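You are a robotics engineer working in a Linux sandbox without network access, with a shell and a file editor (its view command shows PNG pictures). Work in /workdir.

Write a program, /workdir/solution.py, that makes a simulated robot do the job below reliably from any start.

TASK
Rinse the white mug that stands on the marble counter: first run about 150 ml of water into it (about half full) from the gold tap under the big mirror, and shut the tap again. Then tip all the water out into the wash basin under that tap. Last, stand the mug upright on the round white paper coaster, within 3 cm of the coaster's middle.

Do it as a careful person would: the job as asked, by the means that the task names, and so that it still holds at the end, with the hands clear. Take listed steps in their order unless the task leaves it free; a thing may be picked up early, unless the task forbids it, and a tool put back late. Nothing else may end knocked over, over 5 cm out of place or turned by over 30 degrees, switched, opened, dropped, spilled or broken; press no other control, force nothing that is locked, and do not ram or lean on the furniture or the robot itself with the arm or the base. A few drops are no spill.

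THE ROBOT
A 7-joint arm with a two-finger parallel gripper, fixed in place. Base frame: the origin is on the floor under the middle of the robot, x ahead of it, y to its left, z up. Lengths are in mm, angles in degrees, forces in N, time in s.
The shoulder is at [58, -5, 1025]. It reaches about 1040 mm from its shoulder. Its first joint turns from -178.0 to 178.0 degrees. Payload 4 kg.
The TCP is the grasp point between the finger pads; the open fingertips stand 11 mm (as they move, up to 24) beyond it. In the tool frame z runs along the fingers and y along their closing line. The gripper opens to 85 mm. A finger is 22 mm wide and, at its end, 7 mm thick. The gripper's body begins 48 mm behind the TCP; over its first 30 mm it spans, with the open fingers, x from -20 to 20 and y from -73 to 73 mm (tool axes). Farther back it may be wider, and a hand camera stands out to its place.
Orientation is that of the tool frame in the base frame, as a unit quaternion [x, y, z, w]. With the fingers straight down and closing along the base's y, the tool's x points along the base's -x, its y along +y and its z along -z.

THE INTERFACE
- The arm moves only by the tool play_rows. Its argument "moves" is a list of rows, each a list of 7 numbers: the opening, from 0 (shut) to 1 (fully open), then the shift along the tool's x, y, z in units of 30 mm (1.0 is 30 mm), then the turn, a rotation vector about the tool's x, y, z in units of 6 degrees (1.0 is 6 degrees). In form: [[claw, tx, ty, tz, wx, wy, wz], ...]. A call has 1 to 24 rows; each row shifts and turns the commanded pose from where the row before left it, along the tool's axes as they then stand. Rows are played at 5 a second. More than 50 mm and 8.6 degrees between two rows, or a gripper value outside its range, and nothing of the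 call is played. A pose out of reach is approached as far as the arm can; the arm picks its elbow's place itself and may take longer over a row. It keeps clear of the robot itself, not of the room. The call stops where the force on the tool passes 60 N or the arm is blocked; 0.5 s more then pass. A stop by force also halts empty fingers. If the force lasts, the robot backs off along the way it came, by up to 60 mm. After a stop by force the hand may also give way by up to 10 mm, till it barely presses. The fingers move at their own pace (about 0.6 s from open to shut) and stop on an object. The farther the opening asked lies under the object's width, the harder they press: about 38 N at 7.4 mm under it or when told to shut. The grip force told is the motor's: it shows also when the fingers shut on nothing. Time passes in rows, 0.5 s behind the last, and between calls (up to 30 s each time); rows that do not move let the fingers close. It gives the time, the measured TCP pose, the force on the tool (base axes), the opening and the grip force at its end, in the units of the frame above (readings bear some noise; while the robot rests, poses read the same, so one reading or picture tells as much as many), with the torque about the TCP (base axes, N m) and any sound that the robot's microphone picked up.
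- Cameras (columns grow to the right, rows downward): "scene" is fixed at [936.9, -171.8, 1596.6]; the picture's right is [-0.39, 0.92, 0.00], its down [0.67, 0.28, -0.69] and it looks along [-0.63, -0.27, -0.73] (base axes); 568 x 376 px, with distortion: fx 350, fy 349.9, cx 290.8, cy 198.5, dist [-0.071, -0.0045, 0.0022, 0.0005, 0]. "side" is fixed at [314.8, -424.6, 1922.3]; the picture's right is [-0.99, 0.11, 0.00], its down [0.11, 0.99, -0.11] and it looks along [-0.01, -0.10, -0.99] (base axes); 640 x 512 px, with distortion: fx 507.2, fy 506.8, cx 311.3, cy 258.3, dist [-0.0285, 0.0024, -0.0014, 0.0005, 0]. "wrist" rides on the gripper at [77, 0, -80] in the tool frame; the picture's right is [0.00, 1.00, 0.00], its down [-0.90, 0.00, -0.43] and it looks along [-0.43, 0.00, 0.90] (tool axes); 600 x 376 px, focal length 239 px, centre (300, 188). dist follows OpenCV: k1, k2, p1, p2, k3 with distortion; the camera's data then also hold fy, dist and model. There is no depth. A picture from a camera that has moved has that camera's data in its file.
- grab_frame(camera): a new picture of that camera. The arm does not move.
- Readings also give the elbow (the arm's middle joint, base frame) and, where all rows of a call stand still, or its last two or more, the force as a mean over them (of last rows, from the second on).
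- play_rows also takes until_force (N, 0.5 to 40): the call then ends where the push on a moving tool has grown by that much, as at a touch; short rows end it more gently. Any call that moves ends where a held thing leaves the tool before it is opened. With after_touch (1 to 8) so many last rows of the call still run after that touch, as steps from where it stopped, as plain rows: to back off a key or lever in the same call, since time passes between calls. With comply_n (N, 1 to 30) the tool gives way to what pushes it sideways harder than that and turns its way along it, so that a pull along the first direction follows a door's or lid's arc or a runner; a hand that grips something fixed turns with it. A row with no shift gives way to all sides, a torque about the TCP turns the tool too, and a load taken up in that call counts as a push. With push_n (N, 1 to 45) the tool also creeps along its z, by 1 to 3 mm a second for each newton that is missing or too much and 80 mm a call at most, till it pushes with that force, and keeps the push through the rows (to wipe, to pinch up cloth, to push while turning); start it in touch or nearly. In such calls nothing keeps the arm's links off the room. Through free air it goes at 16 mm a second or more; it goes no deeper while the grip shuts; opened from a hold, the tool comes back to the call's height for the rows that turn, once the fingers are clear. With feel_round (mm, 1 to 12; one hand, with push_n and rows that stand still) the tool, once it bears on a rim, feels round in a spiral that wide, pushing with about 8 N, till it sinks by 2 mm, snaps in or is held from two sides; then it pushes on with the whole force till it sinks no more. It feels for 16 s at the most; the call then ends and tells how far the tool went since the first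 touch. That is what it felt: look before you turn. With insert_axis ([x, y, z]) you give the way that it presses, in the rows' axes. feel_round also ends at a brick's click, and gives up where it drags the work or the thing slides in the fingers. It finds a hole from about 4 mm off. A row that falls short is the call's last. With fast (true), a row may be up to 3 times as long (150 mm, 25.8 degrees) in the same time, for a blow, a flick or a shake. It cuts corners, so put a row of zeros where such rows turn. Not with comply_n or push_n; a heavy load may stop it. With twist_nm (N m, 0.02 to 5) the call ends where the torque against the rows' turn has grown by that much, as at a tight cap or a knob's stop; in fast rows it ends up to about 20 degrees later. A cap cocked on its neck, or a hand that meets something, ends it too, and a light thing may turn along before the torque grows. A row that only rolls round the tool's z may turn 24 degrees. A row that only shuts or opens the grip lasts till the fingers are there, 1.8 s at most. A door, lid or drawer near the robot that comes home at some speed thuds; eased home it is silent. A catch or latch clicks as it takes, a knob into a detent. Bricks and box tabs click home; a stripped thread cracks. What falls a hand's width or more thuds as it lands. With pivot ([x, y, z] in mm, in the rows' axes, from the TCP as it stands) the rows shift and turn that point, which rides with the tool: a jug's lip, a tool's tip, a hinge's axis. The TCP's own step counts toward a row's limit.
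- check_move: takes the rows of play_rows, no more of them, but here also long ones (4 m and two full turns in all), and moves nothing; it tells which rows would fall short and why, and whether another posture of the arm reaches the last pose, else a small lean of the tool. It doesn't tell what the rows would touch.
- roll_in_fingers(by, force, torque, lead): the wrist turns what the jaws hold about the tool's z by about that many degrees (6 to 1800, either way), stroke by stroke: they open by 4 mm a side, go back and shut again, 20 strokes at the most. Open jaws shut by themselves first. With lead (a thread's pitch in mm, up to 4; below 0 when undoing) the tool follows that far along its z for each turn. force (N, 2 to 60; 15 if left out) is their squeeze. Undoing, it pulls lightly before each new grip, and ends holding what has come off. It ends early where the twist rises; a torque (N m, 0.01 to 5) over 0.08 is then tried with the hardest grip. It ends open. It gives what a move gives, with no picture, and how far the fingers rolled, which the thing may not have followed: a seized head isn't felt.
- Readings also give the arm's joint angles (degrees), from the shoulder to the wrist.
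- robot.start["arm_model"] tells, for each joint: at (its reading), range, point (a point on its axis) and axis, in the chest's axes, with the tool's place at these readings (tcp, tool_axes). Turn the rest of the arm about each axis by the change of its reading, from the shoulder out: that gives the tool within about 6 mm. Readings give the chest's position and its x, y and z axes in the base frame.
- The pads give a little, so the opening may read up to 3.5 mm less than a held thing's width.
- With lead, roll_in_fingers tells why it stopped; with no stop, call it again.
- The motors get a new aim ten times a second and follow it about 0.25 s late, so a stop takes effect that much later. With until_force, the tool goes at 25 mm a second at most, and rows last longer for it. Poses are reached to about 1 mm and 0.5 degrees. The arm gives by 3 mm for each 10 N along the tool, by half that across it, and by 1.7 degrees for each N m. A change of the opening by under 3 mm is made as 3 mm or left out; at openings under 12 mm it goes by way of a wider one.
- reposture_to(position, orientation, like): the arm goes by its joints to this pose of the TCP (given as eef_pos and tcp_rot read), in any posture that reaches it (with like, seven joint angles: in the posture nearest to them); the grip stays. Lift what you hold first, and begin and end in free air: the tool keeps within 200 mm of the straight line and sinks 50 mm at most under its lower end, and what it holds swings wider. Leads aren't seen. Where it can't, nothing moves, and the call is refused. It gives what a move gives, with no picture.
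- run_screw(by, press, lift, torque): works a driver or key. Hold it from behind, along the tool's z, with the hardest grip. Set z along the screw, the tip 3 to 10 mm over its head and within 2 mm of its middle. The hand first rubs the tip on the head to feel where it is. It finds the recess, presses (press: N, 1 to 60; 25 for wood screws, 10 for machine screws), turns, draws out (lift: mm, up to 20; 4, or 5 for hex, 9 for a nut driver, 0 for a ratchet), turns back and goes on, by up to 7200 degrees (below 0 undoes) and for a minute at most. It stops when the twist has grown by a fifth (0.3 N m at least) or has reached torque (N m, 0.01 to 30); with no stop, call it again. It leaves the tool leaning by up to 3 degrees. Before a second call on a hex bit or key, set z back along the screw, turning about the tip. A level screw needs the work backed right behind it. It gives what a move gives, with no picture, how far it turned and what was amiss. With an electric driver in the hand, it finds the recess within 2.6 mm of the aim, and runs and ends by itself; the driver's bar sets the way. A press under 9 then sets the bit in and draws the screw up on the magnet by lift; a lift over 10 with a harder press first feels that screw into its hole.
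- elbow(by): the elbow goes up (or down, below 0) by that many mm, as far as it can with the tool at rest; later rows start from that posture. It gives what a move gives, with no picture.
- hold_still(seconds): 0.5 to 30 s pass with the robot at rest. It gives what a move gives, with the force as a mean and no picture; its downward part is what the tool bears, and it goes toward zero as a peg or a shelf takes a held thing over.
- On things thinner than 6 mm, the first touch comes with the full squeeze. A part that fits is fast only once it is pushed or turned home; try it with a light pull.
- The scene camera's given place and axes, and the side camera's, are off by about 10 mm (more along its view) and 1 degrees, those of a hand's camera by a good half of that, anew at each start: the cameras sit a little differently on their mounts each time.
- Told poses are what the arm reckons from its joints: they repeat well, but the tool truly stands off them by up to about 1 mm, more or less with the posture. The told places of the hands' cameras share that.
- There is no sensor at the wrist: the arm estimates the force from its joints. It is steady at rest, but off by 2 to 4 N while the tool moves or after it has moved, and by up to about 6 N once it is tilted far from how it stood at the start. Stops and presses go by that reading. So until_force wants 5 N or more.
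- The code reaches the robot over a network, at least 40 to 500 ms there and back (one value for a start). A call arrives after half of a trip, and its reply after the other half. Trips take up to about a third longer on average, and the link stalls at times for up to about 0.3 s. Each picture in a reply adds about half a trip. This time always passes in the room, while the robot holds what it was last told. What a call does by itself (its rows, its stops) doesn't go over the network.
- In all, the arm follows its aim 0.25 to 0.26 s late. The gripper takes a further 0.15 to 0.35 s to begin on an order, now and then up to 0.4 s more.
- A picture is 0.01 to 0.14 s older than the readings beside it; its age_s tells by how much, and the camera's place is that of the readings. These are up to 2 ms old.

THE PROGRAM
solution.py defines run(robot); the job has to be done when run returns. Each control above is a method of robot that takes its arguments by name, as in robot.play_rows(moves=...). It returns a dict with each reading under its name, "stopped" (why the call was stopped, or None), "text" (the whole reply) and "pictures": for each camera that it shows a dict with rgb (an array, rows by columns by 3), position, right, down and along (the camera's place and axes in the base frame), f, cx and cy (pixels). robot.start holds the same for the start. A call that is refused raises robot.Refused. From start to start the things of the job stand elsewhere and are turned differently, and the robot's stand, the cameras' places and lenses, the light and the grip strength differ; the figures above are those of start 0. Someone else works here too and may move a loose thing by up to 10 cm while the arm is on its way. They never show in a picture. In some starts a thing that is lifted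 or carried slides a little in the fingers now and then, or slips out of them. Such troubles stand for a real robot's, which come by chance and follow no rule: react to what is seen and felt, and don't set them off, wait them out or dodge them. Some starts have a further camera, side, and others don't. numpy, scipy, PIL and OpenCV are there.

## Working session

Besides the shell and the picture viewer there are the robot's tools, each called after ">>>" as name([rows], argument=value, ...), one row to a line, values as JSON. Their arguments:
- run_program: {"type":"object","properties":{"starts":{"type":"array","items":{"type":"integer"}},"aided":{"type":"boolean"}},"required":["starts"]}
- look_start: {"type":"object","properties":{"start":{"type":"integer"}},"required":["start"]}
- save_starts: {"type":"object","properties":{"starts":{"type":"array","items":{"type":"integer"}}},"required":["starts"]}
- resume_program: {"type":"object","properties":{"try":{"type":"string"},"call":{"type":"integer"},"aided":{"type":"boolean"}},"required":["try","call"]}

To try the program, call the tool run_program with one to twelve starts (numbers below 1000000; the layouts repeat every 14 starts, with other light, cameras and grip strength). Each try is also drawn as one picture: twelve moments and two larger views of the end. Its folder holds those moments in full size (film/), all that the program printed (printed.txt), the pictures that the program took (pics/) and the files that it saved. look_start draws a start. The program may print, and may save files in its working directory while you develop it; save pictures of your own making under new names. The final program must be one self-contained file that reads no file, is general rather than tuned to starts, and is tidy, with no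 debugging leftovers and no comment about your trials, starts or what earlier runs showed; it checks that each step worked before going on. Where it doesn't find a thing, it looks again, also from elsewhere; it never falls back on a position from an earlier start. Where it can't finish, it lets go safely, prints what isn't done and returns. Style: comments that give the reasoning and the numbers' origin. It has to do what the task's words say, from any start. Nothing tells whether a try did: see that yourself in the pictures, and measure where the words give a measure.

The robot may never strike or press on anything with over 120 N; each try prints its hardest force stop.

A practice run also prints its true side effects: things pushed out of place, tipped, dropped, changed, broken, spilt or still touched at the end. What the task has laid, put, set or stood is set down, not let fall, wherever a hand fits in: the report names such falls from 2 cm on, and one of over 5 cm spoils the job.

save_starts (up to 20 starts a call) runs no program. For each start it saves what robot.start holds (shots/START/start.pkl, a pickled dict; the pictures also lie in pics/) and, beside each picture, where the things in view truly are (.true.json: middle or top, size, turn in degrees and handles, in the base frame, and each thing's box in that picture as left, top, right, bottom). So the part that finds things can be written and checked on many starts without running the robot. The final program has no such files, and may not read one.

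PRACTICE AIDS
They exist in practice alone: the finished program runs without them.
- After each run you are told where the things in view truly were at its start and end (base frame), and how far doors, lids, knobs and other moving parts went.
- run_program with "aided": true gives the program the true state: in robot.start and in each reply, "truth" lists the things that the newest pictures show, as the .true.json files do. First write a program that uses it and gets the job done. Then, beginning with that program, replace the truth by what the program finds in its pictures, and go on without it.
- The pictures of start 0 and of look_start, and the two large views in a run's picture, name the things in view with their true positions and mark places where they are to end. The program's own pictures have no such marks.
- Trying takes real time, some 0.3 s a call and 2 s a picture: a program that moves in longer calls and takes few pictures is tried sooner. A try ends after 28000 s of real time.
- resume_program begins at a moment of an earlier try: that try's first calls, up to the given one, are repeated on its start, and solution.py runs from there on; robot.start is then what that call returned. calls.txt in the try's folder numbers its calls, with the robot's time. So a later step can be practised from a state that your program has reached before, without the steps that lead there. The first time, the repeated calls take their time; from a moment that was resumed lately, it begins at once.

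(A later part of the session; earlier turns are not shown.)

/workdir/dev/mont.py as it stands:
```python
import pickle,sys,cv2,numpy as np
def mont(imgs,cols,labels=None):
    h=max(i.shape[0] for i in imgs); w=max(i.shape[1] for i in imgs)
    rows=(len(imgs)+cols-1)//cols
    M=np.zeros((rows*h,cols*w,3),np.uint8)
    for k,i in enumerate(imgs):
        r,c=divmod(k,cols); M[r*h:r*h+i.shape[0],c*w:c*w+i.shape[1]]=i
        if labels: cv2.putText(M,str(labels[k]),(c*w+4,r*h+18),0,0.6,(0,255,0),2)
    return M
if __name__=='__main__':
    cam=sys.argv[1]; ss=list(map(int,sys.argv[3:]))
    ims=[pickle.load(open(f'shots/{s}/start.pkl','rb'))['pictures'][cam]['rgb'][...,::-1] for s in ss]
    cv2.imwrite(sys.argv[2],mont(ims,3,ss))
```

```bash
cd /workdir && cat dev/p6_arm.py dev/p7_job.py
```

```text
# ---------------------------------------------------------------- the arm

class Trouble(Exception):
    """A step went wrong; another go may mend it."""


# Shoulder in the base frame, upper arm, forearm and wrist to TCP, from the arm's model.
SHOULDER = np.array([58.0, -5.0, 1025.0])
UPPER_ARM, FOREARM, HAND = 420.8, 314.3, 309.5


def posture(tool, wrist_up):
    """Joint angles for a tool pose (base frame), with the elbow at its highest.
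    Two postures of the wrist give each pose; `wrist_up` has joint 6 negative."""
    reach = tool.back(HAND).p - SHOULDER
    elbow = np.arccos(np.clip((reach @ reach - UPPER_ARM ** 2 - FOREARM ** 2) / (2 * UPPER_ARM * FOREARM), -1, 1))
    lean = (np.arctan2(np.hypot(*reach[:2]), reach[2])
            - np.arctan2(FOREARM * np.sin(elbow), UPPER_ARM + FOREARM * np.cos(elbow)))
    swing, lean, elbow = azimuth_of(reach), np.degrees(lean), np.degrees(elbow)
    wrist = (turn_z(swing) @ turn_by([0, lean + elbow, 0])).T @ tool.R @ turn_z(180)
    twist, bend, roll = Rotation.from_matrix(wrist).as_euler('ZYZ', degrees=True)
    if wrist_up:
        twist, bend, roll = wrap(twist + 180), -bend, wrap(roll + 180)
    return [float(angle) for angle in (swing, lean, 0, elbow, -twist, bend, -roll)]


def measured(reading):
    return Pose(reading['eef_pos'], Rotation.from_quat(reading['tcp_rot']).as_matrix())


class Arm:
    """Moves and looks in the room's frame.

    Rows are steps from the pose last commanded, so that pose is kept in `aim`.
    """

    def __init__(self, robot):
        self.robot, self.reading = robot, robot.start
        self.room = self.mount = UNMOVED
        self.claw = 1.0
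        self.aim = measured(self.reading)

    @property
    def pose(self):
        return self.room.inverse() @ measured(self.reading)

    @property
    def width(self):
        return self.reading['gripper_width']

    @property
    def wrist_up(self):
        return self.reading['joint angles'][5] < 0

    def rows_to(self, targets, step, turn):
        rows, at = [], self.aim
        for target in targets:
            goal = self.room @ target
            shift, spin = goal.p - at.p, at.turn_to(goal)
            count = int(max(1, np.ceil(np.linalg.norm(shift) / step), np.ceil(np.linalg.norm(spin) / turn)))
            for i in range(count):
                axes = at.R @ turn_by(spin * i / count)
                rows.append([float(v) for v in (self.claw, *(shift / count @ axes / 30), *(spin / count / 6))])
            at = goal
        return rows

    def play(self, targets, step, turn, **stop):
        """Go straight from pose to pose, at most `step` mm and `turn` degrees
        a row. Returns why the arm stopped early, or None."""
        # Two still rows let the lagging arm arrive before it is read or takes a picture.
        rows = self.rows_to(targets, step, turn) + [[self.claw, 0, 0, 0, 0, 0, 0]] * (0 if stop else 2)
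        self.aim = self.room @ targets[-1]
        for i in range(0, len(rows), 24):
            self.reading = self.robot.play_rows(moves=rows[i:i + 24], **stop)
            if self.reading['stopped']:
                break
        # After a stop, or further off than the arm's own 1 mm and its sag, the aim is where it is.
        if self.reading['stopped'] or not self.is_at(targets[-1], 3, 2):
            self.aim = measured(self.reading)
        return self.reading['stopped']

    def is_at(self, target, distance, angle):
        pose = self.pose
        return np.linalg.norm(pose.p - target.p) < distance and np.linalg.norm(pose.turn_to(target)) < angle

    def go(self, *targets, step=45, turn=8):
        """A move through free air, which has to arrive."""
        stopped = self.play(targets, step, turn)
        if not stopped and not self.is_at(targets[-1], 3, 2) and self.is_at(targets[-1], 15, 6):
            stopped = self.play(targets[-1:], step, turn)
        if stopped or not self.is_at(targets[-1], 4, 3):
            raise Trouble(stopped or 'a pose was out of reach')

    def feel(self, target, force):
        """A slow move that ends at a touch. Returns the mm left to the target."""
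        self.play([target], 10, 4, until_force=force)
        return np.linalg.norm(self.pose.p - target.p)

    def swing(self, target, wrist_up=None):
        """Go by the joints into a known posture: rows alone let the elbow wander.
        The tool may sink 50 mm on the way, so both ends have to be high."""
        goal = self.room @ target
        if wrist_up is None:
            wrist_up = self.wrist_up
        try:
            self.reading = self.robot.reposture_to(
                position=goal.p.tolist(), orientation=Rotation.from_matrix(goal.R).as_quat().tolist(),
                like=posture(goal, wrist_up))
        except self.robot.Refused:
            self.go(target)
            return
        self.aim = goal
        if self.reading['stopped'] or not self.is_at(target, 4, 3):
            self.aim = measured(self.reading)
            raise Trouble(self.reading['stopped'] or 'a pose was out of reach')

    def grip(self, claw):
        self.claw = claw
        self.reading = self.robot.play_rows(moves=[[claw, 0, 0, 0, 0, 0, 0]])

    def rest(self, seconds):
        self.reading = self.robot.hold_still(seconds=float(seconds))

    def picture(self):
        """A wrist view in the base frame, with the camera where it is told to be."""
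        return View(self.robot.grab_frame(camera='wrist')['pictures']['wrist'], measured(self.reading))

    def look(self, view=None):
        """A wrist view in the room's frame, with the camera where it truly is."""
        view, inside = view or self.picture(), self.room.inverse()
        view.camera, view.tool = inside @ view.camera @ self.mount, inside @ view.tool
        return view


# ---------------------------------------------------------------- places and grips

# The fingers dip by 45 degrees: they take the mug by its sides, the handle
# passes under the palm, and the camera looks straight into the mug. The rim is
# 24 mm above the TCP and 3 mm beyond it, which leaves 5 mm to the palm.
DIP = 45.0
MUG_AXES = hand_pose(np.zeros(3), 0, DIP).R.T  # in the tool frame
RIM_IN_HAND = MUG_AXES @ [3.0, 0.0, 24.0]
# Pointing along the counter and a little toward the mirror, the hand fits
# lengthwise into the basin and passes in front of the spout.
ALONG = 160.0
TRAVEL = 1100.0  # the TCP's height for swings: 50 mm of sinking still clear the spout
CARRY = 25.0     # a carried mug's foot over the counter
# The drinking glasses, 88 mm high, stand left of this; there the mug is carried over them.
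GLASSES_X, OVER_GLASSES = -600.0, 105.0
PARK = np.array([-55.0, -120.0, FLOOR + MUG_HEIGHT])  # the rim, with the foot clear of drain and stream
# Where a fallen mug is laid to be stood up: its mouth to the left, with room for the hand there.
BED = Pose([26.0, -128.0, FLOOR + MUG_WIDTH / 2], turn_z(195))

# Points on the open hand (tool frame): fingertips, body, camera and wrist.
HAND_POINTS = np.vstack([lattice([-11, 11], [-50, 50], [12]), lattice([-20, 20], [-73, 73], [-48, -78]),
                         lattice([60, 95], [-45, 0, 45], [-80]),
                         *(ring(-z * UP, 48, 8) for z in range(130, 331, 40))])

BASIN_VIEW = hand_pose((0, -200, 1150), 90, 60)
KNOB_VIEW = hand_pose((130, -60, 1080), 90, 50)
STREAM_VIEW = hand_pose((120, -70, 980), 140, 35)
# The first two of these cover the counter between them; the others see behind things.
COUNTER_VIEWS = [hand_pose(p, azimuth, 52) for p, azimuth in (
    ((-130, -170, TRAVEL), 155), ((-380, -170, TRAVEL), 155),
    ((-480, -300, TRAVEL), 140), ((-280, -330, TRAVEL), 135))]
BASIN_VIEWS = [hand_pose(p, azimuth, 55) for p, azimuth in (((60, -150, TRAVEL), ALONG), ((170, -190, TRAVEL), 140))]


def clearance(points):
    """The least distance of some points from the solids; negative inside one."""
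    outside = np.maximum(SOLIDS[:, 0::2] - points[:, None], points[:, None] - SOLIDS[:, 1::2])
    return (np.linalg.norm(np.maximum(outside, 0), axis=2) + np.minimum(outside.max(2), 0)).min()


def square(centre, half):
    return (centre[0] - half, centre[0] + half, centre[1] - half, centre[1] + half)


def at_height(pose, z):
    return Pose([*pose.p[:2], z], pose.R)


def hand_for(rim, azimuth, dip=DIP, held=RIM_IN_HAND):
    """The hand's pose that has the held mug's rim at a place."""
    hand = hand_pose(rim, azimuth, dip)
    return hand.shifted(-hand.R @ held)


def mug_in_hand(hand, held=RIM_IN_HAND):
    """The held mug's frame: origin in the rim's middle, z along its axis."""
    return hand @ Pose(held, MUG_AXES)


def grips_from_above(azimuths, leans):
    """Poses of the hand about the origin, upright or leaning out of a wall's way."""
    return [Pose(np.zeros(3), turn_by([lean, 0, 0]) @ hand_pose(np.zeros(3), azimuth, dip).R)
            for azimuth in azimuths for dip in (60, 75, 90, 105, 120) for lean in leans]


# ---------------------------------------------------------------- the job

class Job:
    def __init__(self, robot):
        self.robot, self.arm = robot, Arm(robot)
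        self.rim = None      # where the standing mug was last seen
        self.handle = None   # its handle's azimuth; in the hand, from the fingers' azimuth
        self.held = None     # the rim in the tool frame, while the mug is in the hand
        self.coaster = None
        self.knob = 0.0      # how far the knob is turned
        self.tap_open = False
        self.water = 0.0     # ml in the mug

    # ------------------------------------------------------------ looking round

    def rise(self):
        """Straight up to the height for swings, from under the spout by way of its front."""
        arm, pose = self.arm, self.arm.pose
        if pose.p[2] < TRAVEL - 25:
            if abs(pose.p[0] - STREAM[0]) < 170 and pose.p[1] > -110 and pose.p[2] < 950:
                pose = Pose([pose.p[0], -110, max(pose.p[2], 800)], pose.R)
                arm.go(pose)
            arm.go(at_height(pose, TRAVEL))

    def view_from(self, pose):
        self.rise()
        self.arm.swing(pose)
        return self.arm.look()

    def find_room(self):
        """Find the washstand in the first pictures, then fit it from close by."""
        arm = self.arm
        arm.room = arm.mount = UNMOVED
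        scores = [basin_scores(View(picture, measured(self.robot.start) if name == 'wrist' else None))
                  for name, picture in self.robot.start['pictures'].items()]
        lookout = np.array([*measured(self.robot.start).p[:2], 1190.0])
        arm.go(at_height(arm.pose, lookout[2]))
        for aside in (0, 60, -60, None):
            room, lead = rough_room(scores)
            if lead > 1.0 or aside is None:  # one fitting more than any rival has
                arm.room = room
                arm.swing(BASIN_VIEW)
                views = [arm.picture()]
                scores.append(basin_scores(views[0]))
                room, mount, share = fit_room(views, rough_room(scores[-1:])[0], UNMOVED)
                if share > 0.55:  # a true fit matches about 0.8, the rest being hidden or glaring
                    break
            if aside is None:
                raise Trouble('the basin was not found')
            # Turning on the spot is safe wherever the furniture is.
            arm.room = UNMOVED
            arm.swing(hand_pose(lookout, azimuth_of(lookout) + aside, 50))
            scores.append(basin_scores(arm.picture()))
        arm.room, arm.mount = room, mount
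        for pose in (*COUNTER_VIEWS[:2], KNOB_VIEW):
            arm.swing(pose)
            views.append(arm.picture())
        arm.room, arm.mount, share = fit_room(views, room, mount)
        if share < 0.55:
            raise Trouble('the pictures of the washstand do not agree')
        for view in views:
            rim = find_mug(arm.look(view), COUNTER_AREA, COUNTER)
            self.rim = self.rim if rim is None else rim

    def search_mug(self):
        """If the mug is lost, look for it from one place after another, and stand it up if need be."""
        if self.rim is not None or self.held is not None:
            return
        self.handle = None
        regions = [(COUNTER_VIEWS, COUNTER_AREA, COUNTER), (BASIN_VIEWS, BASIN_AREA, FLOOR)]
        over_basin = self.arm.pose.p[0] > OPENING[0]
        for poses, area, ground in regions[::-1] if over_basin else regions:
            lying = None
            for pose in poses:
                view = self.view_from(pose)
                self.rim = find_mug(view, area, ground)
                if self.rim is not None:
                    return
                lying = lying or find_lying_mug(view, area, ground)
            if lying:
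                return self.stand_up(lying)
        raise Trouble('the mug was not found')

    def search_coaster(self):
        """If the coaster's place isn't known, look for it with the mug out of the way."""
        if self.coaster is not None:
            return
        if self.held is not None or self.rim[2] > COUNTER:
            self.take()
            self.park()
        for pose in COUNTER_VIEWS:
            self.coaster = find_coaster(self.view_from(pose), COUNTER_AREA)
            if self.coaster is not None:
                return
        raise Trouble('the coaster was not found')

    def see_mug(self):
        """Look at the standing mug again. Returns the view and how far the mug has moved."""
        view, before = self.arm.look(), self.rim
        self.rim = find_mug(view, square(before, 130), before[2] - MUG_HEIGHT)
        if self.rim is None:
            raise Trouble('the mug is not where it was')
        return view, np.linalg.norm(self.rim - before)

    def see_lying(self, mug):
        """Look at the lying mug again; its new frame points the same way as the old one."""
        view, area, ground = self.arm.look(), square(mug.p, 50), mug.p[2] - MUG_WIDTH / 2
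        self.rim = find_mug(view, area, ground)
        seen = find_lying_mug(view, area, ground)
        if seen is None or self.rim is not None:
            raise Trouble('the mug does not lie where it seemed to')
        return seen if seen.R[:, 0] @ mug.R[:, 0] > 0 else seen @ HALF_TURN

    def see_held(self):
        """Measure where the mug now sits in the fingers; returns the view."""
        view = self.arm.look()
        rim = find_held_rim(view, mug_in_hand(view.tool, self.held))
        if rim is not None:
            self.held = view.tool.inner(rim)
        return view

    # ------------------------------------------------------------ taking and setting down

    def strain(self, poses, wrist_up=True):
        """How bad the worst of some poses of the hand is: 0 if it keeps 15 mm from
        the solids and the joints have room, and over 120 if it would touch."""
        def one(hand):
            elbow, _, _, roll = posture(self.arm.room @ hand, wrist_up)[3:]
            return (8 * max(15 - clearance(hand.outer(HAND_POINTS)), 0)
                    + 3 * max(35 - elbow, elbow - 132, 0) + 10 * max(abs(roll) - 165, 0))
< truncated lines 332-436 >
..."""
        self.carry(self.holding(rim + CARRY * UP, azimuth))
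        view = self.see_held()
        self.lower(self.holding(rim, azimuth))
        self.rim, seen = np.array([*self.arm.pose.outer(self.held)[:2], rim[2]]), view.tool.outer(self.held)
        self.held, self.handle = None, None if self.handle is None else self.handle + azimuth
        self.let_go()
        return view, seen

    def way_to(self, rim):
        """The hand's stops on the way to a place of the rim on the counter or in the
        basin: low over the counter, down at the basin's end and along its front."""
        here = self.arm.pose.outer(self.held)
        edge, low = np.array([-190, -140, COUNTER + MUG_HEIGHT + CARRY]), np.array([-110, -140, 820.0])
        over_counter, to_counter = here[0] < edge[0] - 10 and here[2] > COUNTER + 60, rim[2] > COUNTER + 60
        way = []
        if here[0] < GLASSES_X:
            way += [[x, here[1], COUNTER + MUG_HEIGHT + OVER_GLASSES] for x in (here[0], GLASSES_X + 120)]
        if over_counter and not to_counter:
            way += [edge, low]
        elif to_counter and not over_counter and here[2] < edge[2] - 15:
            way += [[*here[:2], max(here[2], low[2])], low, edge]
        if not to_counter and max(here[0], rim[0]) > STREAM[0] + 40:
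            way.append([max(here[0], rim[0]), *low[1:]])  # round the stream and the spout
        return [self.holding(np.array(stop, float)) for stop in way]

    def park(self):
        """Stand the mug in the basin, and note the water that shows in it."""
        if self.held is not None:
            self.carry(*self.way_to(PARK), self.holding(PARK + CARRY * UP))
            self.water = find_water(*self.set_down(PARK, ALONG)) or self.water

    def bring(self, rim):
        """Carry the mug to a place over the basin. If it has slid toward the
        fingertips on the way, stand it down and take it afresh."""
        for _ in range(3):
            self.take()
            self.carry(*self.way_to(rim), self.holding(rim))
            view = self.see_held()
            if np.linalg.norm(self.held - RIM_IN_HAND) < 11 and self.arm.width > MUG_WIDTH - 3.5:
                return view
            self.park()
        raise Trouble('the mug keeps sliding in the fingers')

    # ------------------------------------------------------------ a mug that fell or stands awkwardly

    def move_mug(self, mug, target, grips, see):
        """Take the mug from above and put it down in the basin, turned about the vertical.

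        `mug` and `target` are level frames with the place to grip as their origin,
        `grips` are the hand's possible poses in them, and `see` finds the frame anew.
        """
        arm = self.arm

        def way_down(hand):
            return [hand.back(by) for by in np.linspace((hand.p[2] - TRAVEL) / hand.R[2, 2], 0, 5)]

        def way_over(grip, turn):
            lifted = mug.p + (OVER_GLASSES if mug.p[0] < GLASSES_X else CARRY) * UP
            return ([Pose(p, mug.R) @ grip for p in line(lifted, [*target.p[:2], lifted[2]], 4)]
                    + [Pose(target.p + CARRY * UP, mug.R @ turn_z(by)) @ grip for by in np.linspace(0, turn, 19)])

        def strain(choice):
            grip, turn = choice
            return self.strain(way_down(mug @ grip) + way_over(grip, turn) + way_down(target @ grip)[-2:], False)

        # The last joint cannot turn right round, so the long way may be the only one.
        turn = mug.turn_to(target)[2]
        choices = [(grip, by) for grip in grips for by in (turn, turn - np.copysign(360, turn))]
        grip, turn = min(choices, key=lambda c: strain(c) + 150 * (1 + c[0].R[2, 2]) + abs(c[1]) / 20)
        if strain((grip, turn)) > 160:
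            raise Trouble('the hand has no room at the mug')
        self.rise()
        arm.swing(way_down(mug @ grip)[0], wrist_up=False)
        arm.go((mug @ grip).back(120))
        mug, before = see(mug), mug
        turn -= before.turn_to(mug)[2]
        arm.go((mug @ grip).back(60))
        # The fingertips stand 11 mm beyond the TCP, so they pass the widest part even 6 mm short.
        self.close_on_mug(arm.feel(mug @ grip, 8) < 6)
        self.rim = None
        try:
            self.carry(*way_over(grip, turn), turn=8)
            self.lower(target @ grip)
        finally:
            if arm.claw == 0:
                self.let_go()

    def turn_mug(self):
        """Bring the standing mug to its place in the basin, with the handle toward the usual grip."""
        def frame(rim, handle):
            return Pose(rim - 20 * UP, turn_z(handle))

        def see(_):
            self.see_mug()
            return frame(self.rim, self.handle)

        self.move_mug(frame(self.rim, self.handle), frame(PARK, ALONG + 180),
                      grips_from_above((-35, 0, 35, 145, 180, 215), [0]), see)
        self.rim, self.handle = PARK, ALONG + 180

    def stand_up(self, mug):
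        """Lay the fallen mug ready, take it by its mouth in the usual grip, and swing
        the hand over it. Only then does the camera tell the mouth from the foot for sure."""
        arm = self.arm
        self.water = 0.0
        self.shut_tap()
        # 3 mm more than usual keep the fingers off the handle, which now lies beside them.
        held = RIM_IN_HAND + MUG_AXES @ [3.0, 0.0, 0.0]
        for _ in range(2):
            self.move_mug(mug, BED, [grip.shifted(3 * UP) for grip in grips_from_above((0, 180), (-20, 0, 20))],
                          self.see_lying)
            above = BED @ hand_pose((20, 0, 130), 0, 90)
            self.rise()
            arm.swing(at_height(above, TRAVEL), wrist_up=False)
            arm.go(above)
            mug = self.see_lying(BED)
            rim, azimuth = mug.outer([MUG_HEIGHT / 2, 0, 0]), azimuth_of(mug.R[:, 0])
            hand = hand_for(rim, azimuth, DIP + 90, held)
            arm.go(hand.back(80))
            self.close_on_mug(arm.feel(hand, 8) < 5)
            arm.look()
            # The foot's edge swings 103 mm under the rim's middle.
            over = [hand_for(at_height(BED, FLOOR + 120).outer([MUG_HEIGHT / 2, 0, 0]), azimuth, dip, held)
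                    for dip in np.linspace(DIP + 90, DIP, 7)]
            self.carry(*over)
            if find_held_rim(arm.look(), mug_in_hand(arm.pose, held)) is not None:
                self.held = held
                self.set_down(PARK, azimuth)
                return
            self.carry(*over[::-1])
            self.lower(hand)
            self.let_go()
            arm.go(above)
            mug = self.see_lying(mug @ HALF_TURN)
        raise Trouble('the mug could not be stood up')

    # ------------------------------------------------------------ the tap

    def turn_knob(self, angle, twist):
        """Turn the knob to an angle, or until the twist shows its stop, and
        tell whether water then runs."""
        arm = self.arm

        def on_knob(turned):
            return hand_pose(KNOB, 90 + turned, 50).back(3)

        self.park()
        self.rise()
        arm.swing(hand_pose(KNOB_VIEW.p, 90 + self.knob, 50), wrist_up=False)
        arm.claw = 0.8  # 68 mm: enough for the knob, and clear of the spout's foot
        arm.go(on_knob(self.knob).back(150), on_knob(self.knob).back(45))
        if arm.feel(on_knob(self.knob), 10) < 6:
            arm.grip(0.4)
            if 45 < arm.width < 58:
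                self.tap_open = True
                arm.play([on_knob(angle)], 10, 3, twist_nm=twist)
                self.knob = max(wrap(azimuth_of(arm.pose.R[:, 2]) - 90), 0.0)
        arm.grip(0.8)
        arm.go(arm.pose.back(150), Pose(KNOB_VIEW.p, arm.pose.R))
        arm.grip(1.0)
        arm.swing(at_height(STREAM_VIEW, TRAVEL), wrist_up=True)
        arm.go(STREAM_VIEW)
        return stream_contrast(arm.look()) > 0.035  # a stream gives 0.1 or more, the grain 0.01

    def open_tap(self):
        # 20 degrees give about 14 ml/s: ten seconds for the mug, so that the
        # link's delays cost only a few ml.
        if self.knob < 10 and not self.turn_knob(20, 1.0) and self.knob < 10:
            raise Trouble('the tap did not open')

    def shut_tap(self):
        # Aim 5 degrees past the stop: the arm and the pads give before the twist is felt.
        if self.tap_open and (self.turn_knob(-5, 0.6) or self.knob > 3):
            raise Trouble('the tap still runs')
        self.tap_open = False

    # ------------------------------------------------------------ water in, water out

    def fill(self):
        """Hold the mug in the stream until it has about the ml asked for, and shut the tap."""
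        self.search_mug()
        if self.water < WATER - 25:
            self.open_tap()
            beside = STREAM - 90 * heading(ALONG) + 822 * UP
            view = self.bring(beside)
            self.water = find_water(view, view.tool.outer(self.held))
            if self.water < WATER - 25:
                self.water += self.catch_water(beside, WATER - self.water)
            self.park()
            if self.water < WATER - 25:
                raise Trouble('the mug has too little water')
        self.shut_tap()
        if self.water > WATER + 35:
            self.tip_out()
            raise Trouble('the mug had too much water')

    def catch_water(self, beside, wanted):
        """Tilt the mug back, so that the camera over it stays dry, and move it into
        the stream. The weight's growth tells the flow. Returns the ml caught."""
        arm = self.arm
        outside, inside = (self.holding(rim, dip=22) for rim in (beside, beside + 78 * heading(ALONG)))
        self.carry(outside)
        self.carry(inside)
        # The stream meets the mouth 0.8 s before that call ends. It will leave it
        # 0.4 s into the next move, which begins after the link's delay.
        began, delay, flow = arm.reading['t'] - 0.8, 0.3, 14.0
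        times, weights = [], []
        while True:
            caught = flow * (arm.reading['t'] + delay + 0.4 - began)
            left = (wanted - caught) / flow
            if left < (0.5 + delay) / 2:
                break
            seconds, before = 1.0 if left > 2.6 else max(left - delay, 0.5), arm.reading['t']
            arm.rest(seconds)
            self.check_held()
            delay = (delay + arm.reading['t'] - before - seconds) / 2
            times.append(arm.reading['t'] - seconds / 2)
            weights.append(-arm.reading['mean force'][2] / 9.81e-3)
            if len(times) >= 4:
                flow = np.median(np.diff(weights) / np.diff(times))
                if flow < 3:
                    caught = 0.0
                    break
        self.carry(outside, self.holding(beside))
        return caught

    def tip_out(self):
        """Roll the hand over the middle of the basin until the mug leans by 113 degrees.

        Rolling first and lowering the wrist later lets the water run over the rim
        ahead of the finger, and keeps the camera above it.
        """
        for _ in range(3):
            self.bring(np.array([-60.0, -130.0, 850.0]))
            poses = [hand_pose(self.arm.pose.p, ALONG, dip, roll)
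                     for dip, roll in ((DIP, 0), (43, 60), (35, 105), (25, 132), (18, 155))]
            self.carry(poses[1], turn=7)
            self.carry(*poses[2:], turn=4)
            self.arm.rest(2.5)  # for the last drops
            self.carry(*poses[-2::-1], turn=8)
            view = self.see_held()
            self.water = find_water(view, view.tool.outer(self.held))
            if self.water == 0:
                return
        raise Trouble('water is left in the mug')

    def rinse(self):
        self.fill()
        self.search_coaster()  # while the hand is free and the mug is off the counter
        self.tip_out()

    # ------------------------------------------------------------ the coaster

    def place(self):
        """Stand the mug on the coaster and see that it is there."""
        self.search_mug()
        self.search_coaster()
        self.take()
        # The mug hides the counter for 100 mm ahead, so the last look is from 150 mm.
        distance = 200
        for _ in range(6):
            azimuth, _ = self.best_azimuth(self.coaster + MUG_HEIGHT * UP, np.arange(120, 200, 5.0))
            ahead = self.coaster + (MUG_HEIGHT + CARRY) * UP - distance * heading(azimuth)
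            ahead[1] = max(ahead[1], FRONT_Y + 45)  # never carry it out over the floor
            self.carry(*self.way_to(ahead), self.holding(ahead, azimuth))
            view, before = self.see_held(), self.coaster
            hide_mug(view, mug_in_hand(view.tool, self.held), self.handle)
            self.coaster = find_coaster(view, square(before, 130))
            if self.coaster is None:
                raise Trouble('the coaster is not where it was')
            moved = np.linalg.norm(self.coaster - before)
            if moved < 7 and distance == 150:
                break
            distance = 150 if moved < 15 else 200
        self.set_down(self.coaster + MUG_HEIGHT * UP, azimuth)

        # From a slant, the coaster's near part shows around the mug's foot.
        for aside in (0, -25):
            self.arm.go(hand_for(self.rim - 170 * heading(azimuth + aside) + 75 * UP, azimuth + aside))
            view, _ = self.see_mug()
            hide_mug(view, Pose(self.rim, np.eye(3)), self.handle)
            self.coaster = find_coaster_under(view, self.rim)
            if self.coaster is not None and np.linalg.norm((self.coaster - self.rim)[:2]) < 15:
                return self.rise()
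        raise Trouble('the mug is not in the middle of the coaster')

    # ------------------------------------------------------------ when things go wrong

    def attempt(self, step, goes):
        for go in range(goes):
            try:
                return step()
            except Trouble as trouble:
                if go == goes - 1:
                    raise
                print(f'Trying again, as {trouble}.')

    def leave_safe(self):
        """Stand the mug down, shut the tap and lift the hand, as far as each still works."""
        for step in (self.park, self.shut_tap, self.rise):
            try:
                self.attempt(step, 2)
            except (Trouble, self.robot.Refused) as trouble:
                print(f'Could not leave things safe: {trouble}.')


def run(robot):
    job = Job(robot)
    steps = [('find the washstand', job.find_room, 2), ('rinse the mug', job.rinse, 8),
             ('stand the mug on the coaster', job.place, 5)]
    for number, (_, step, goes) in enumerate(steps):
        try:
            job.attempt(step, goes)
        except (Trouble, robot.Refused) as trouble:
            print(f'Stopping, as {trouble}. Not done: ' + ', '.join(name for name, _, _ in steps[number:]) + '.')
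            if number > 0:
                job.leave_safe()
            return
    print('The mug is rinsed and stands on the coaster.')
```

```bash
cd /workdir && sed -n 138,262p dev/p7_job.py; cat dev/y_drop.py dev/z_debug.py dev/show.py dev/t_run.py dev/kin.py
```

```text
        over_basin = self.arm.pose.p[0] > OPENING[0]
        for poses, area, ground in regions[::-1] if over_basin else regions:
            lying = None
            for pose in poses:
                view = self.view_from(pose)
                self.rim = find_mug(view, area, ground)
                if self.rim is not None:
                    return
                lying = lying or find_lying_mug(view, area, ground)
            if lying:
                return self.stand_up(lying)
        raise Trouble('the mug was not found')

    def search_coaster(self):
        """If the coaster's place isn't known, look for it with the mug out of the way."""
        if self.coaster is not None:
            return
        if self.held is not None or self.rim[2] > COUNTER:
            self.take()
            self.park()
        for pose in COUNTER_VIEWS:
            self.coaster = find_coaster(self.view_from(pose), COUNTER_AREA)
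            if self.coaster is not None:
                return
        raise Trouble('the coaster was not found')

    def see_mug(self):
        """Look at the standing mug again. Returns the view and how far the mug has moved."""
        view, before = self.arm.look(), self.rim
        self.rim = find_mug(view, square(before, 130), before[2] - MUG_HEIGHT)
        if self.rim is None:
            raise Trouble('the mug is not where it was')
        return view, np.linalg.norm(self.rim - before)

    def see_lying(self, mug):
        """Look at the lying mug again; its new frame points the same way as the old one."""
        view, area, ground = self.arm.look(), square(mug.p, 50), mug.p[2] - MUG_WIDTH / 2
        self.rim = find_mug(view, area, ground)
        seen = find_lying_mug(view, area, ground)
        if seen is None or self.rim is not None:
            raise Trouble('the mug does not lie where it seemed to')
        return seen if seen.R[:, 0] @ mug.R[:, 0] > 0 else seen @ HALF_TURN

    def see_held(self):
        """Measure where the mug now sits in the fingers; returns the view."""
        view = self.arm.look()
        rim = find_held_rim(view, mug_in_hand(view.tool, self.held))
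        if rim is not None:
            self.held = view.tool.inner(rim)
        return view

    # ------------------------------------------------------------ taking and setting down

    def strain(self, poses, wrist_up=True):
        """How bad the worst of some poses of the hand is: 0 if it keeps 15 mm from
        the solids and the joints have room, and over 120 if it would touch."""
        def one(hand):
            elbow, _, _, roll = posture(self.arm.room @ hand, wrist_up)[3:]
            return (8 * max(15 - clearance(hand.outer(HAND_POINTS)), 0)
                    + 3 * max(35 - elbow, elbow - 132, 0) + 10 * max(abs(roll) - 165, 0))
        return max(map(one, poses))

    def best_azimuth(self, rim, choices):
        """The least awkward way for the fingers to point at a mug there, and its cost."""
        costs = [self.strain([hand_for(rim, azimuth).back(by) for by in (0, 60, 120)]) + abs(wrap(azimuth - ALONG))
                 for azimuth in choices]
        return choices[np.argmin(costs)], min(costs)

    def hover(self, wish):
        """A pose, pointing about as wished, from which the camera sees the mug from above."""
        poses = {azimuth: hand_for(self.rim, azimuth).back(120).shifted(80 * UP) for azimuth in range(90, 221, 10)}
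        return poses[min(poses, key=lambda azimuth: abs(azimuth - wish) + self.strain(
            [at_height(poses[azimuth], z) for z in np.linspace(poses[azimuth].p[2], TRAVEL, 5)]))]

    def inspect(self):
        """Find the standing mug's exact place and its handle."""
        arm, hover = self.arm, self.hover(ALONG)
        if not arm.is_at(hover, 160, 40) or not arm.wrist_up:
            self.rise()
            # In this posture the wrist has the room to roll the mug over later.
            arm.swing(at_height(hover, TRAVEL), wrist_up=True)
        for aside in (0, 0, -30, 30):
            arm.go(self.hover(ALONG + aside))
            view, moved = self.see_mug()
            handle = find_handle(view, self.rim)
            if handle is not None or moved > 15:
                self.handle = handle
            if self.handle is not None and moved < 15:
                return
        raise Trouble("the mug's handle was not found")

    def take(self):
        """Pick the mug up, unless it is in the hand already."""
        arm = self.arm
        if self.held is not None:
            return
        for _ in range(2):
            self.inspect()
            # Within 25 degrees the handle stays under the palm and clear of the fingers.
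            azimuth, cost = self.best_azimuth(self.rim, self.handle + np.arange(155, 206, 5))
            if cost < 120 and abs(wrap(azimuth - ALONG)) < 50:
                break
            self.turn_mug()
        else:
            raise Trouble('the hand has no room at the mug')

        # Someone may move the mug while the hand comes. At both of these distances the
        # fingertips are still above the rim, and it has to stand still from look to look.
        distance = 110
        for _ in range(8):
            arm.go(hand_for(self.rim, azimuth).back(distance))
            _, moved = self.see_mug()
            if moved > 15:
                raise Trouble('the mug was moved')
            if moved < 2.5 and distance == 70:
                break
            distance = 70 if moved < 4 else 110
        else:
            raise Trouble('the mug does not stand still')

        missing = arm.feel(hand_for(self.rim, azimuth), 8)
        rim = find_held_rim(arm.look(), mug_in_hand(arm.pose))
        self.close_on_mug(missing < 5 and rim is not None and np.linalg.norm(rim - self.rim) < 7)
        self.held, self.handle = arm.pose.inner(self.rim), wrap(self.handle - azimuth)
        self.carry(arm.pose.shifted(CARRY * UP), step=12)

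# ======== drop practice ========
def run(robot):
    import random
    job=Job(robot); arm=job.arm; job.find_room()
    rnd=random.Random(int(robot.start['eef_pos'][0]*10+robot.start['joint angles'][3]*100))
    for n in range(3):
        kind=KINDS[(n+rnd.randrange(len(KINDS)))%len(KINDS)] if False else rnd.choice(KINDS)
        print('DROP',kind); _p('DROP',kind)
        try:
            job.attempt(lambda:(job.search_mug(),job.take()),5)
            if kind=='edge':
                rim=np.array([rnd.uniform(-250,-170),rnd.uniform(-170,-110),940.]); job.carry(*job.way_to(rim),job.holding(rim))
            elif kind=='fill':
                beside = STREAM - 90 * heading(ALONG) + 822 * UP; job.bring(beside); job.carry(job.holding(beside,dip=22)); job.carry(job.holding(beside+rnd.choice((40,78))*heading(ALONG),dip=22))
            elif kind=='pour':
                job.bring(np.array([-60.0, -130.0, 850.0]))
                poses=[hand_pose(arm.pose.p, ALONG, dip, roll) for dip, roll in ((DIP, 0), (43, 60), (35, 105), (25, 132), (18, 155))]
                job.carry(*poses[1:rnd.choice((2,3,4,5))],turn=8)
            arm.grip(1.0); arm.rest(2.0); job.rim=job.held=job.handle=None
            job.attempt(lambda:(job.search_mug(),job.take()),4)
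            print('recovered',arm.reading['t'])
        except Trouble as e:
            print('FAILED',e); break
    job.leave_safe()
KINDS=['edge','edge','fill','pour','pour']


# ======== development only ========
import pickle as _pk, traceback as _tb
np.set_printoptions(suppress=True); _LOG=[]; _SEEN={}; _JOB=[None]; _T=[0]
def _fmt(v):
    if isinstance(v,Pose): return '%s az%.0f'%(v.p.round(1),azimuth_of(v.R[:,2] if abs(v.R[2,2])<.999 else v.R[:,0]))
    if isinstance(v,tuple): return ' '.join(_fmt(x) for x in v)
    if isinstance(v,np.ndarray): return str(v.round(1))
    if isinstance(v,(float,np.floating)): return '%.3f'%v
    return '' if isinstance(v,View) else str(v)
_F=open('trace.txt','w')
def _p(*a): print('%.1f'%_T[0],*a,file=_F,flush=True)
def _wrap(name):
    f=globals()[name]
    def g(*a,**k):
        r=f(*a,**k); _p('  ',name,'#%d'%(len(_LOG)-1),_fmt(r),'votes %.2f'%DEBUG[-1] if name=='find_lying_mug' else ''); return r
    globals()[name]=g
for _n in ('rough_room','fit_room','find_mug','find_handle','find_coaster','find_coaster_under','find_lying_mug','find_held_rim','find_water','stream_contrast'): _wrap(_n)
def _wrapm(name):
    f=getattr(Job,name)
    def g(self,*a,**k):
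        _p('>',name,_fmt(a[:2]))
        try: r=f(self,*a,**k)
        except Trouble as e: _p('!',name,e); raise
        if name in('see_held','take'): _p('   held-nominal (f,s,u)',(hand_pose(np.zeros(3),0,DIP).R@(self.held-RIM_IN_HAND)).round(1),'w',self.arm.width)
        if name in('catch_water','turn_knob'): _p('<',name,_fmt(r),'knob %.1f'%self.knob); print(name,_fmt(r),'knob %.1f'%self.knob)
        if name=='fill': print('water %.0f'%self.water)
        return r
    setattr(Job,name,g)
for _n in ('find_room','search_mug','search_coaster','take','set_down','park','turn_knob','fill','catch_water','tip_out','place','see_held','stand_up','move_mug','turn_mug','inspect'): _wrapm(_n)
class _R:
    def __init__(s,r): s.r=r; s.start=r.start; s.Refused=r.Refused; s.last=r.start
    def __getattr__(s,n):
        def g(**k):
            try: r=getattr(s.r,n)(**k)
            except s.r.Refused as e: _p('REFUSED',n,e); raise
            _T[0]=r.get('t',_T[0]); A=_JOB[0].arm; room=A.room
            if n=='grab_frame':
                _LOG.append(dict(pic=r['pictures'][k['camera']],tag=str(len(_LOG)),cam=k['camera'],p=measured(A.reading).p,R=measured(A.reading).R,truth=r.get('truth'),t=_T[0]))
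                for o in r.get('truth') or []:
                    if o['name']=='mug':
                        a=o['yaw']-azimuth_of(room.R[:,0]); _p('   TRUE #%d mug'%(len(_LOG)-1),(room.inner(o['centre'])-19*heading(a)+47.5*UP).round(1),'h%.0f tilt'%wrap(a),o['tilt'],*(() if o['tilt']<8 else ('centre',room.inner(o['centre']).round(),'handle',room.inner(o['handles'][0]).round())))
                    if o['name']=='paper coaster' and _SEEN.get('c')!=o['centre']: _SEEN['c']=o['centre']; _p('   TRUE coaster',room.inner(o['centre']).round(1))
                    if o['name']=='basin tap knob' and _SEEN.get('k')!=o['now']: _SEEN['k']=o['now']; _p('   TRUE knob',o['now'])
            else:
                P=room.inverse()@Pose(r['eef_pos'],Rotation.from_quat(r['tcp_rot']).as_matrix())
                _p(n[:5],len(k.get('moves',[])),_fmt(P),'F',r.get('mean force') or r['wrist_force'],'w',r['gripper_width'],r['finger_force'],'q',[round(x) for x in r['joint angles']],r['stopped'] or '',r.get('sound') or r.get('sounds') or '')
                
            return r
        return g
_init=Job.__init__
def _i(self,robot): _JOB[0]=self; _init(self,robot)
Job.__init__=_i
_run=run
def run(robot):
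    try: _run(_R(robot))
    except Exception: _tb.print_exc()
    A=_JOB[0].arm
    _pk.dump(_LOG,open('log.pkl','wb')); _pk.dump((A.room.p,A.room.R,A.mount.p,A.mount.R),open('fit.pkl','wb')); print('t',_T[0])
import pickle,cv2,sys
sys.path.insert(0,'dev')
from mont import mont
ims=[];labs=[]
for a in sys.argv[2:]:
    run,tags=a.split(':')
    L=pickle.load(open(f'runs/{run}/log.pkl','rb'))
    for t in tags.split(','):
        if t.isdigit(): l=L[int(t)]
        else:
            name,_,k=t.partition('#'); l=[x for x in L if x['tag']==name][int(k or 0)]
        ims.append(l['pic']['rgb'][...,::-1]); labs.append(run[4:]+' '+t)
cv2.imwrite('view/a.png',mont(ims,int(sys.argv[1]),labs))
from lib import *
def load(r):
    L=pickle.load(open(f'/workdir/runs/{r}/log.pkl','rb')); f=pickle.load(open(f'/workdir/runs/{r}/fit.pkl','rb')); out=[]; room=Pose(f[0],f[1]); I=room.inverse()
    for l in L:
        if l['cam']=='wrist':
            v=View(l['pic'],I@Pose(l['p'],l['R'])); v.camera=I@v.camera@Pose(f[2],f[3])
        else:
            v=View(l['pic']); v.camera=I@v.camera
        v.cam=l['cam']; v.rgb=l['pic']['rgb']; v.truth={o['name']:o for o in (l['truth'] or [])}
        v.mug=v.coaster=None; v.t=l['t']
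        if 'mug' in v.truth:
            m=v.truth['mug']; a=m['yaw']-yaw_of(room); v.mug=room.inner(m['centre'])-19*heading(a)+[0,0,47.5]; v.handle=wrap(a); v.tilt=m['tilt']
        if 'paper coaster' in v.truth: v.coaster=room.inner(v.truth['paper coaster']['centre'])
        out.append(v)
    return room,out
def draw(v,pts,col=(0,0,255),im=None,s=1):
    im=cv2.resize(v.rgb[...,::-1].copy(),None,fx=s,fy=s,interpolation=cv2.INTER_CUBIC) if im is None else im
    for p in (v.project(pts)+.5)*s-.5:
        if abs(p).max()<5000: cv2.circle(im,(int(round(p[0])),int(round(p[1]))),1,col,-1)
    return im
from lib import *
_m=shot(0)[0]['arm_model']
def fk(q):
    T=UNMOVED; pts=[]
    for i in range(7):
        p=np.array(_m['point'][i]); pts.append(T.outer(p)); R=turn_by(np.array(_m['axis'][i])*(q[i]-_m['at'][i]))
        T=T@Pose(p-R@p,R)
    P=T@Pose(_m['tcp'],np.array(_m['tool_axes']).T)
    return P.shifted([0,0,1024.8]),np.array(pts)+[0,0,1024.8]
EXTRA=np.array([(-2000,2000,150,400,0,2500)])
def gap(P):
    pts=P.outer(HAND_POINTS); S=np.vstack([SOLIDS,EXTRA])
    o=np.maximum(S[:,0::2]-pts[:,None],pts[:,None]-S[:,1::2])
    return (np.linalg.norm(np.maximum(o,0),axis=2)+np.minimum(o.max(2),0)).min()
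def swing_gap(room,qa,qb):
    I=room.inverse(); Ps=[I@fk(q)[0] for q in np.linspace(qa,qb,40)]
    return min(gap(P) for P in Ps), min(P.outer(HAND_POINTS)[:,2].min() for P in Ps), max(P.outer(HAND_POINTS)[:,1].max() for P in Ps), min(P.p[2] for P in Ps)
```

```bash
cd /workdir && cat dev/p3_room.py dev/p4_fit.py dev/lib.py; ls runs/014_start8 runs/014_start8/pics; python3 dev/show.py 2 014_start8:10,11,12,13
```

```text
# ---------------------------------------------------------------- finding the basin

CELL = 6.0
GRID_X = np.arange(-1320.0, 1020.0, CELL)
GRID_Y = np.arange(0.0, 1080.0, CELL)
YAWS = np.arange(0.0, 360.0, 2.0)
# The robot stands before the counter with the basin in reach: these origins.
STANDS = (slice(*np.searchsorted(GRID_Y, [440, 860])), slice(*np.searchsorted(GRID_X, [-700, 600])))


def slide(grid, dx, dy):
    """The grid's values dx, dy mm away from each cell."""
    return np.roll(grid, (-int(round(dy / CELL)), -int(round(dx / CELL))), (0, 1))


def patch_mean(grid, x0, x1, y0, y1):
    """For each cell as the room's origin: the mean over that patch of the room."""
    size = (int((x1 - x0) / CELL) // 2 * 2 + 1, int((y1 - y0) / CELL) // 2 * 2 + 1)
    return slide(cv2.blur(grid, size), (x0 + x1) / 2, (y0 + y1) / 2)


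def evidence(contrast, full, slack=0):
    """A contrast as a vote from 0 to 1, allowed to lie `slack` cells off.
    What is out of sight gets a weak vote: it is neither found nor missing."""
    vote = np.nan_to_num(np.clip(contrast / full, 0, 1), nan=0.25)
    return cv2.dilate(vote, np.ones((2 * slack + 1,) * 2, np.uint8))


def basin_scores(view):
    """How well the fixed fittings match a picture, for each yaw and origin.

    The second basin and the mirror image have the same shape, but neither has
    both the counter's front edge before it and the dark joint on its right.
    """
    axis = np.arange(-1800.0, 1800.0, CELL / 2)
    layers = [(view.light, COUNTER), (view.light, FLOOR),
              (view.warmth, KNOB[2]), (view.warmth, SPOUT_TOP - 15)]
    plans = np.dstack([cv2.GaussianBlur(view.plan(image, z, axis, axis), (3, 3), 0) for image, z in layers])
    left, right, near, far = OPENING
    scores = []
    for yaw in YAWS:
        R = turn_z(yaw)[:2, :2]
        warp = np.column_stack([2 * R, (R @ [GRID_X[0], GRID_Y[0]] - axis[0]) / (CELL / 2)])
        top, floor, brass, gold = cv2.split(cv2.warpAffine(
            plans, warp, (len(GRID_X), len(GRID_Y)),
            flags=cv2.INTER_LINEAR | cv2.WARP_INVERSE_MAP, borderValue=[np.nan] * 4))
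        across_x = np.abs(slide(top, 6, 0) - slide(top, -6, 0))
        across_y = np.abs(slide(top, 0, 6) - slide(top, 0, -6))
        sides = evidence(across_x - 2 * across_y, 0.08, 1)
        ends = evidence(across_y - 2 * across_x, 0.08, 1)
        busy = evidence(np.hypot(across_x, across_y) - 0.04, 0.1)
        front = evidence(slide(top, 0, 12) - slide(top, 0, -12), 0.7)
        joint = evidence(np.minimum(slide(top, 12, 0), slide(top, -12, 0)) - top, 0.15, 1)
        around = [slide(floor, *step) for step in ((42, 0), (-42, 0), (0, 42), (0, -42))]
        drain = evidence(np.min(around, 0) - cv2.GaussianBlur(floor, (3, 3), 2), 0.6, 2)
        spout = evidence(gold - np.maximum(slide(gold, 72, 0), slide(gold, -72, 0)), 0.25, 1)
        knob = evidence(brass - np.maximum(slide(brass, 54, 0), slide(brass, 0, -90)), 0.25, 1)
        box = evidence(brass - slide(brass, 0, -260), 0.4)
        score = (2 * patch_mean(front, -550, JOINT_X, FRONT_Y, FRONT_Y)
                 + patch_mean(joint, JOINT_X, JOINT_X, -350, 100)
                 + 0.5 * sum(patch_mean(sides, x, x, near, far) for x in (left, right))
                 + 0.5 * sum(patch_mean(ends, left, right, y, y) for y in (near, far))
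                 + slide(drain, *DRAIN[:2])
                 + patch_mean(spout, 10, 10, 20, 150)
                 + 0.5 * slide(knob, *KNOB[:2])
                 + patch_mean(box, -620, -360, 70, 200) - patch_mean(box, -280, 330, -60, 40)
                 - patch_mean(busy, -300, 330, -345, -285)
                 - patch_mean(busy, left + 40, right - 40, near + 40, -80))
        scores.append(score[STANDS])
    return np.array(scores)


def rough_room(scores):
    """The best room frame from the scores of one or more pictures, and its lead
    over the best frame that is clearly another one."""
    # Cameras disagree by up to 3 cm and 2 degrees, so each may vote for its neighbours.
    total = sum(maximum_filter(s, (3, 9, 9), mode=('wrap', 'nearest', 'nearest')) + 0.5 * s
                for s in scores)
    k, j, i = np.unravel_index(np.argmax(total), total.shape)
    R = turn_z(YAWS[k])
    origin = R @ [GRID_X[STANDS[1]][i], GRID_Y[STANDS[0]][j], 0.0]
    rivals = total.copy()
    rivals[np.abs(wrap(YAWS - YAWS[k])) <= 8, max(j - 15, 0):j + 16, max(i - 20, 0):i + 21] = -np.inf
    return Pose(origin, R), (total[k, j, i] - rivals.max()) / 1.5


# ---------------------------------------------------------------- fitting the room

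def fittings(eye):
    """The fixed edges that a camera at this place sees well: (name, points, kind).

    A wall of the basin counts only where the camera looks at its face.
    """
    left, right, near, far = OPENING
    edges = [('front', line((-700, FRONT_Y, COUNTER), (340, FRONT_Y, COUNTER), 60), 'step'),
             ('joint', line((JOINT_X, -350, COUNTER), (JOINT_X, 80, COUNTER), 25), 'line'),
             ('drain', ring(DRAIN, DRAIN_RADIUS, 24), 'step')]
    walls = [(eye[0] > left + 100, (left, near + 15), (left, far - 15)),
             (eye[0] < right - 100, (right, far - 15), (right, near + 15)),
             (eye[1] < far - 100, (left + 15, far), (right - 15, far))]
    for facing, a, b in walls:
        if facing:
            edges.append(('wall', line((*a, COUNTER), (*b, COUNTER), 25), 'step'))
            edges.append(('seam', line((*a, SEAM), (*b, SEAM), 25), 'line'))
    return edges


# Lower and front edges of the open finger pads (tool frame), dark on their right.
PAD_EDGES = [line((-11, -43.3, -2), (-11, -43.3, -18), 10), line((-11, 43.3, -18), (-11, 43.3, -2), 10),
             line((11, -48, 8.4), (11, -44.3, 8.4), 5), line((11, 44.3, 8.4), (11, 48, 8.4), 5)]


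def fit_room(views, room, mount):
    """Fit the room's place and the wrist camera's true seat to wrist pictures.

    The camera is told to about 6 mm and 0.7 degrees only, too little for a mug
    that leaves 3.5 mm beside each finger. The fingers in the picture tie it to
    the hand, and the fittings from several sides settle the rest.
    Returns the room, the mount and the share of the edge points that match.
    """
    def unpack(x):
        return Pose(room.p + [x[0], x[1], 0], room.R @ turn_z(x[2])), Pose(x[3:6], turn_by(x[6:]))

    curves = [(view, *edge) for view in views for edge in fittings(room.inner(view.camera.p))]
    curves += [(view, 'pad', view.tool.outer(points), 'step') for view in views[:2] for points in PAD_EDGES]

    def drawn(x):
        place, seat = unpack(x)
        return [view.project(points if name == 'pad' else place.outer(points), view.camera @ seat)
                for view, name, points, _ in curves]

    def misfit(x, found, normals, weights, scale):
        errors = ((np.vstack(drawn(x)) - found) * normals).sum(1) * weights
        # Wrong edges count for little (Cauchy's loss); the limits of belief count in full.
        errors = scale * np.sign(errors) * np.sqrt(np.log1p((errors / scale) ** 2))
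        return np.concatenate([errors, x[:3] / [50, 50, 5], x[3:6] / 6, x[6:] / 0.7])

    x = np.concatenate([np.zeros(3), mount.p, Rotation.from_matrix(mount.R).as_rotvec(degrees=True)])
    for reach in (20, 10, 5, 3, 2.5):
        found, normals, weights, in_sight = [], [], [], []
        for (view, name, _, kind), pixels in zip(curves, drawn(x)):
            across = left_normals(pixels)
            offset, contrast = view.edges(pixels, across, reach, kind, masked=name != 'pad')
            # A wall's top and its seam lie a few pixels apart: they join once the fit is close.
            weights.append((contrast > 0.04) * (reach <= 5 or name not in ('wall', 'seam')))
            found.append(pixels + offset[:, None] * across)
            normals.append(across)
            in_sight.append(np.isfinite(view.sample(view.light, pixels[None], name != 'pad')[0]))
        found, normals, weights = np.vstack(found), np.vstack(normals), np.concatenate(weights)
        fit = least_squares(misfit, x, args=(found, normals, weights, max(0.5, reach / 5)),
                            x_scale='jac', max_nfev=20)
        x = fit.x
    matched = weights & (np.abs(fit.fun[:len(weights)]) < 0.65)
    return (*unpack(x), matched.sum() / max(np.concatenate(in_sight).sum(), 100))
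import glob,pickle,json,sys,time
exec(''.join(open(f).read() for f in sorted(glob.glob('/workdir/dev/p[0-9]_*.py'))))
sys.path.insert(0,'/workdir/dev')
from mont import mont
def shot(s):
    d=pickle.load(open(f'/workdir/shots/{s}/start.pkl','rb')); T={}
    for f in glob.glob(f'/workdir/shots/{s}/pics/*.true.json'):
        for o in json.load(open(f))['things']: T[o['name']]=o
    return d,T
def true_room(s):
    b=shot(s%14)[1]['wash basin']; return Pose([*b['centre'][:2],0],turn_z(b['yaw']))
def yaw_of(P): return np.degrees(np.arctan2(P.R[1,0],P.R[0,0]))
runs/014_start8:
calls.txt
film
film.png
fit.pkl
log.pkl
pics
printed.txt
solution.py
trace.txt

runs/014_start8/pics:
000_scene.json
000_scene.png
000_side.json
000_side.png
000_wrist.json
000_wrist.png
005_wrist.json
005_wrist.png
009_wrist.json
009_wrist.png
011_wrist.json
011_wrist.png
014_wrist.json
014_wrist.png
018_wrist.json
018_wrist.png
020_wrist.json
020_wrist.png
022_wrist.json
022_wrist.png
025_wrist.json
025_wrist.png
031_wrist.json
031_wrist.png
040_wrist.json
040_wrist.png
043_wrist.json
043_wrist.png
046_wrist.json
046_wrist.png
048_wrist.json
048_wrist.png
050_wrist.json
050_wrist.png
053_wrist.json
053_wrist.png
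055_wrist.json
055_wrist.png
057_wrist.json
057_wrist.png
060_wrist.json
060_wrist.png
062_wrist.json
062_wrist.png
064_wrist.json
064_wrist.png
067_wrist.json
067_wrist.png
069_wrist.json
069_wrist.png
071_wrist.json
071_wrist.png
074_wrist.json
074_wrist.png
076_wrist.json
076_wrist.png
078_wrist.json
078_wrist.png
```

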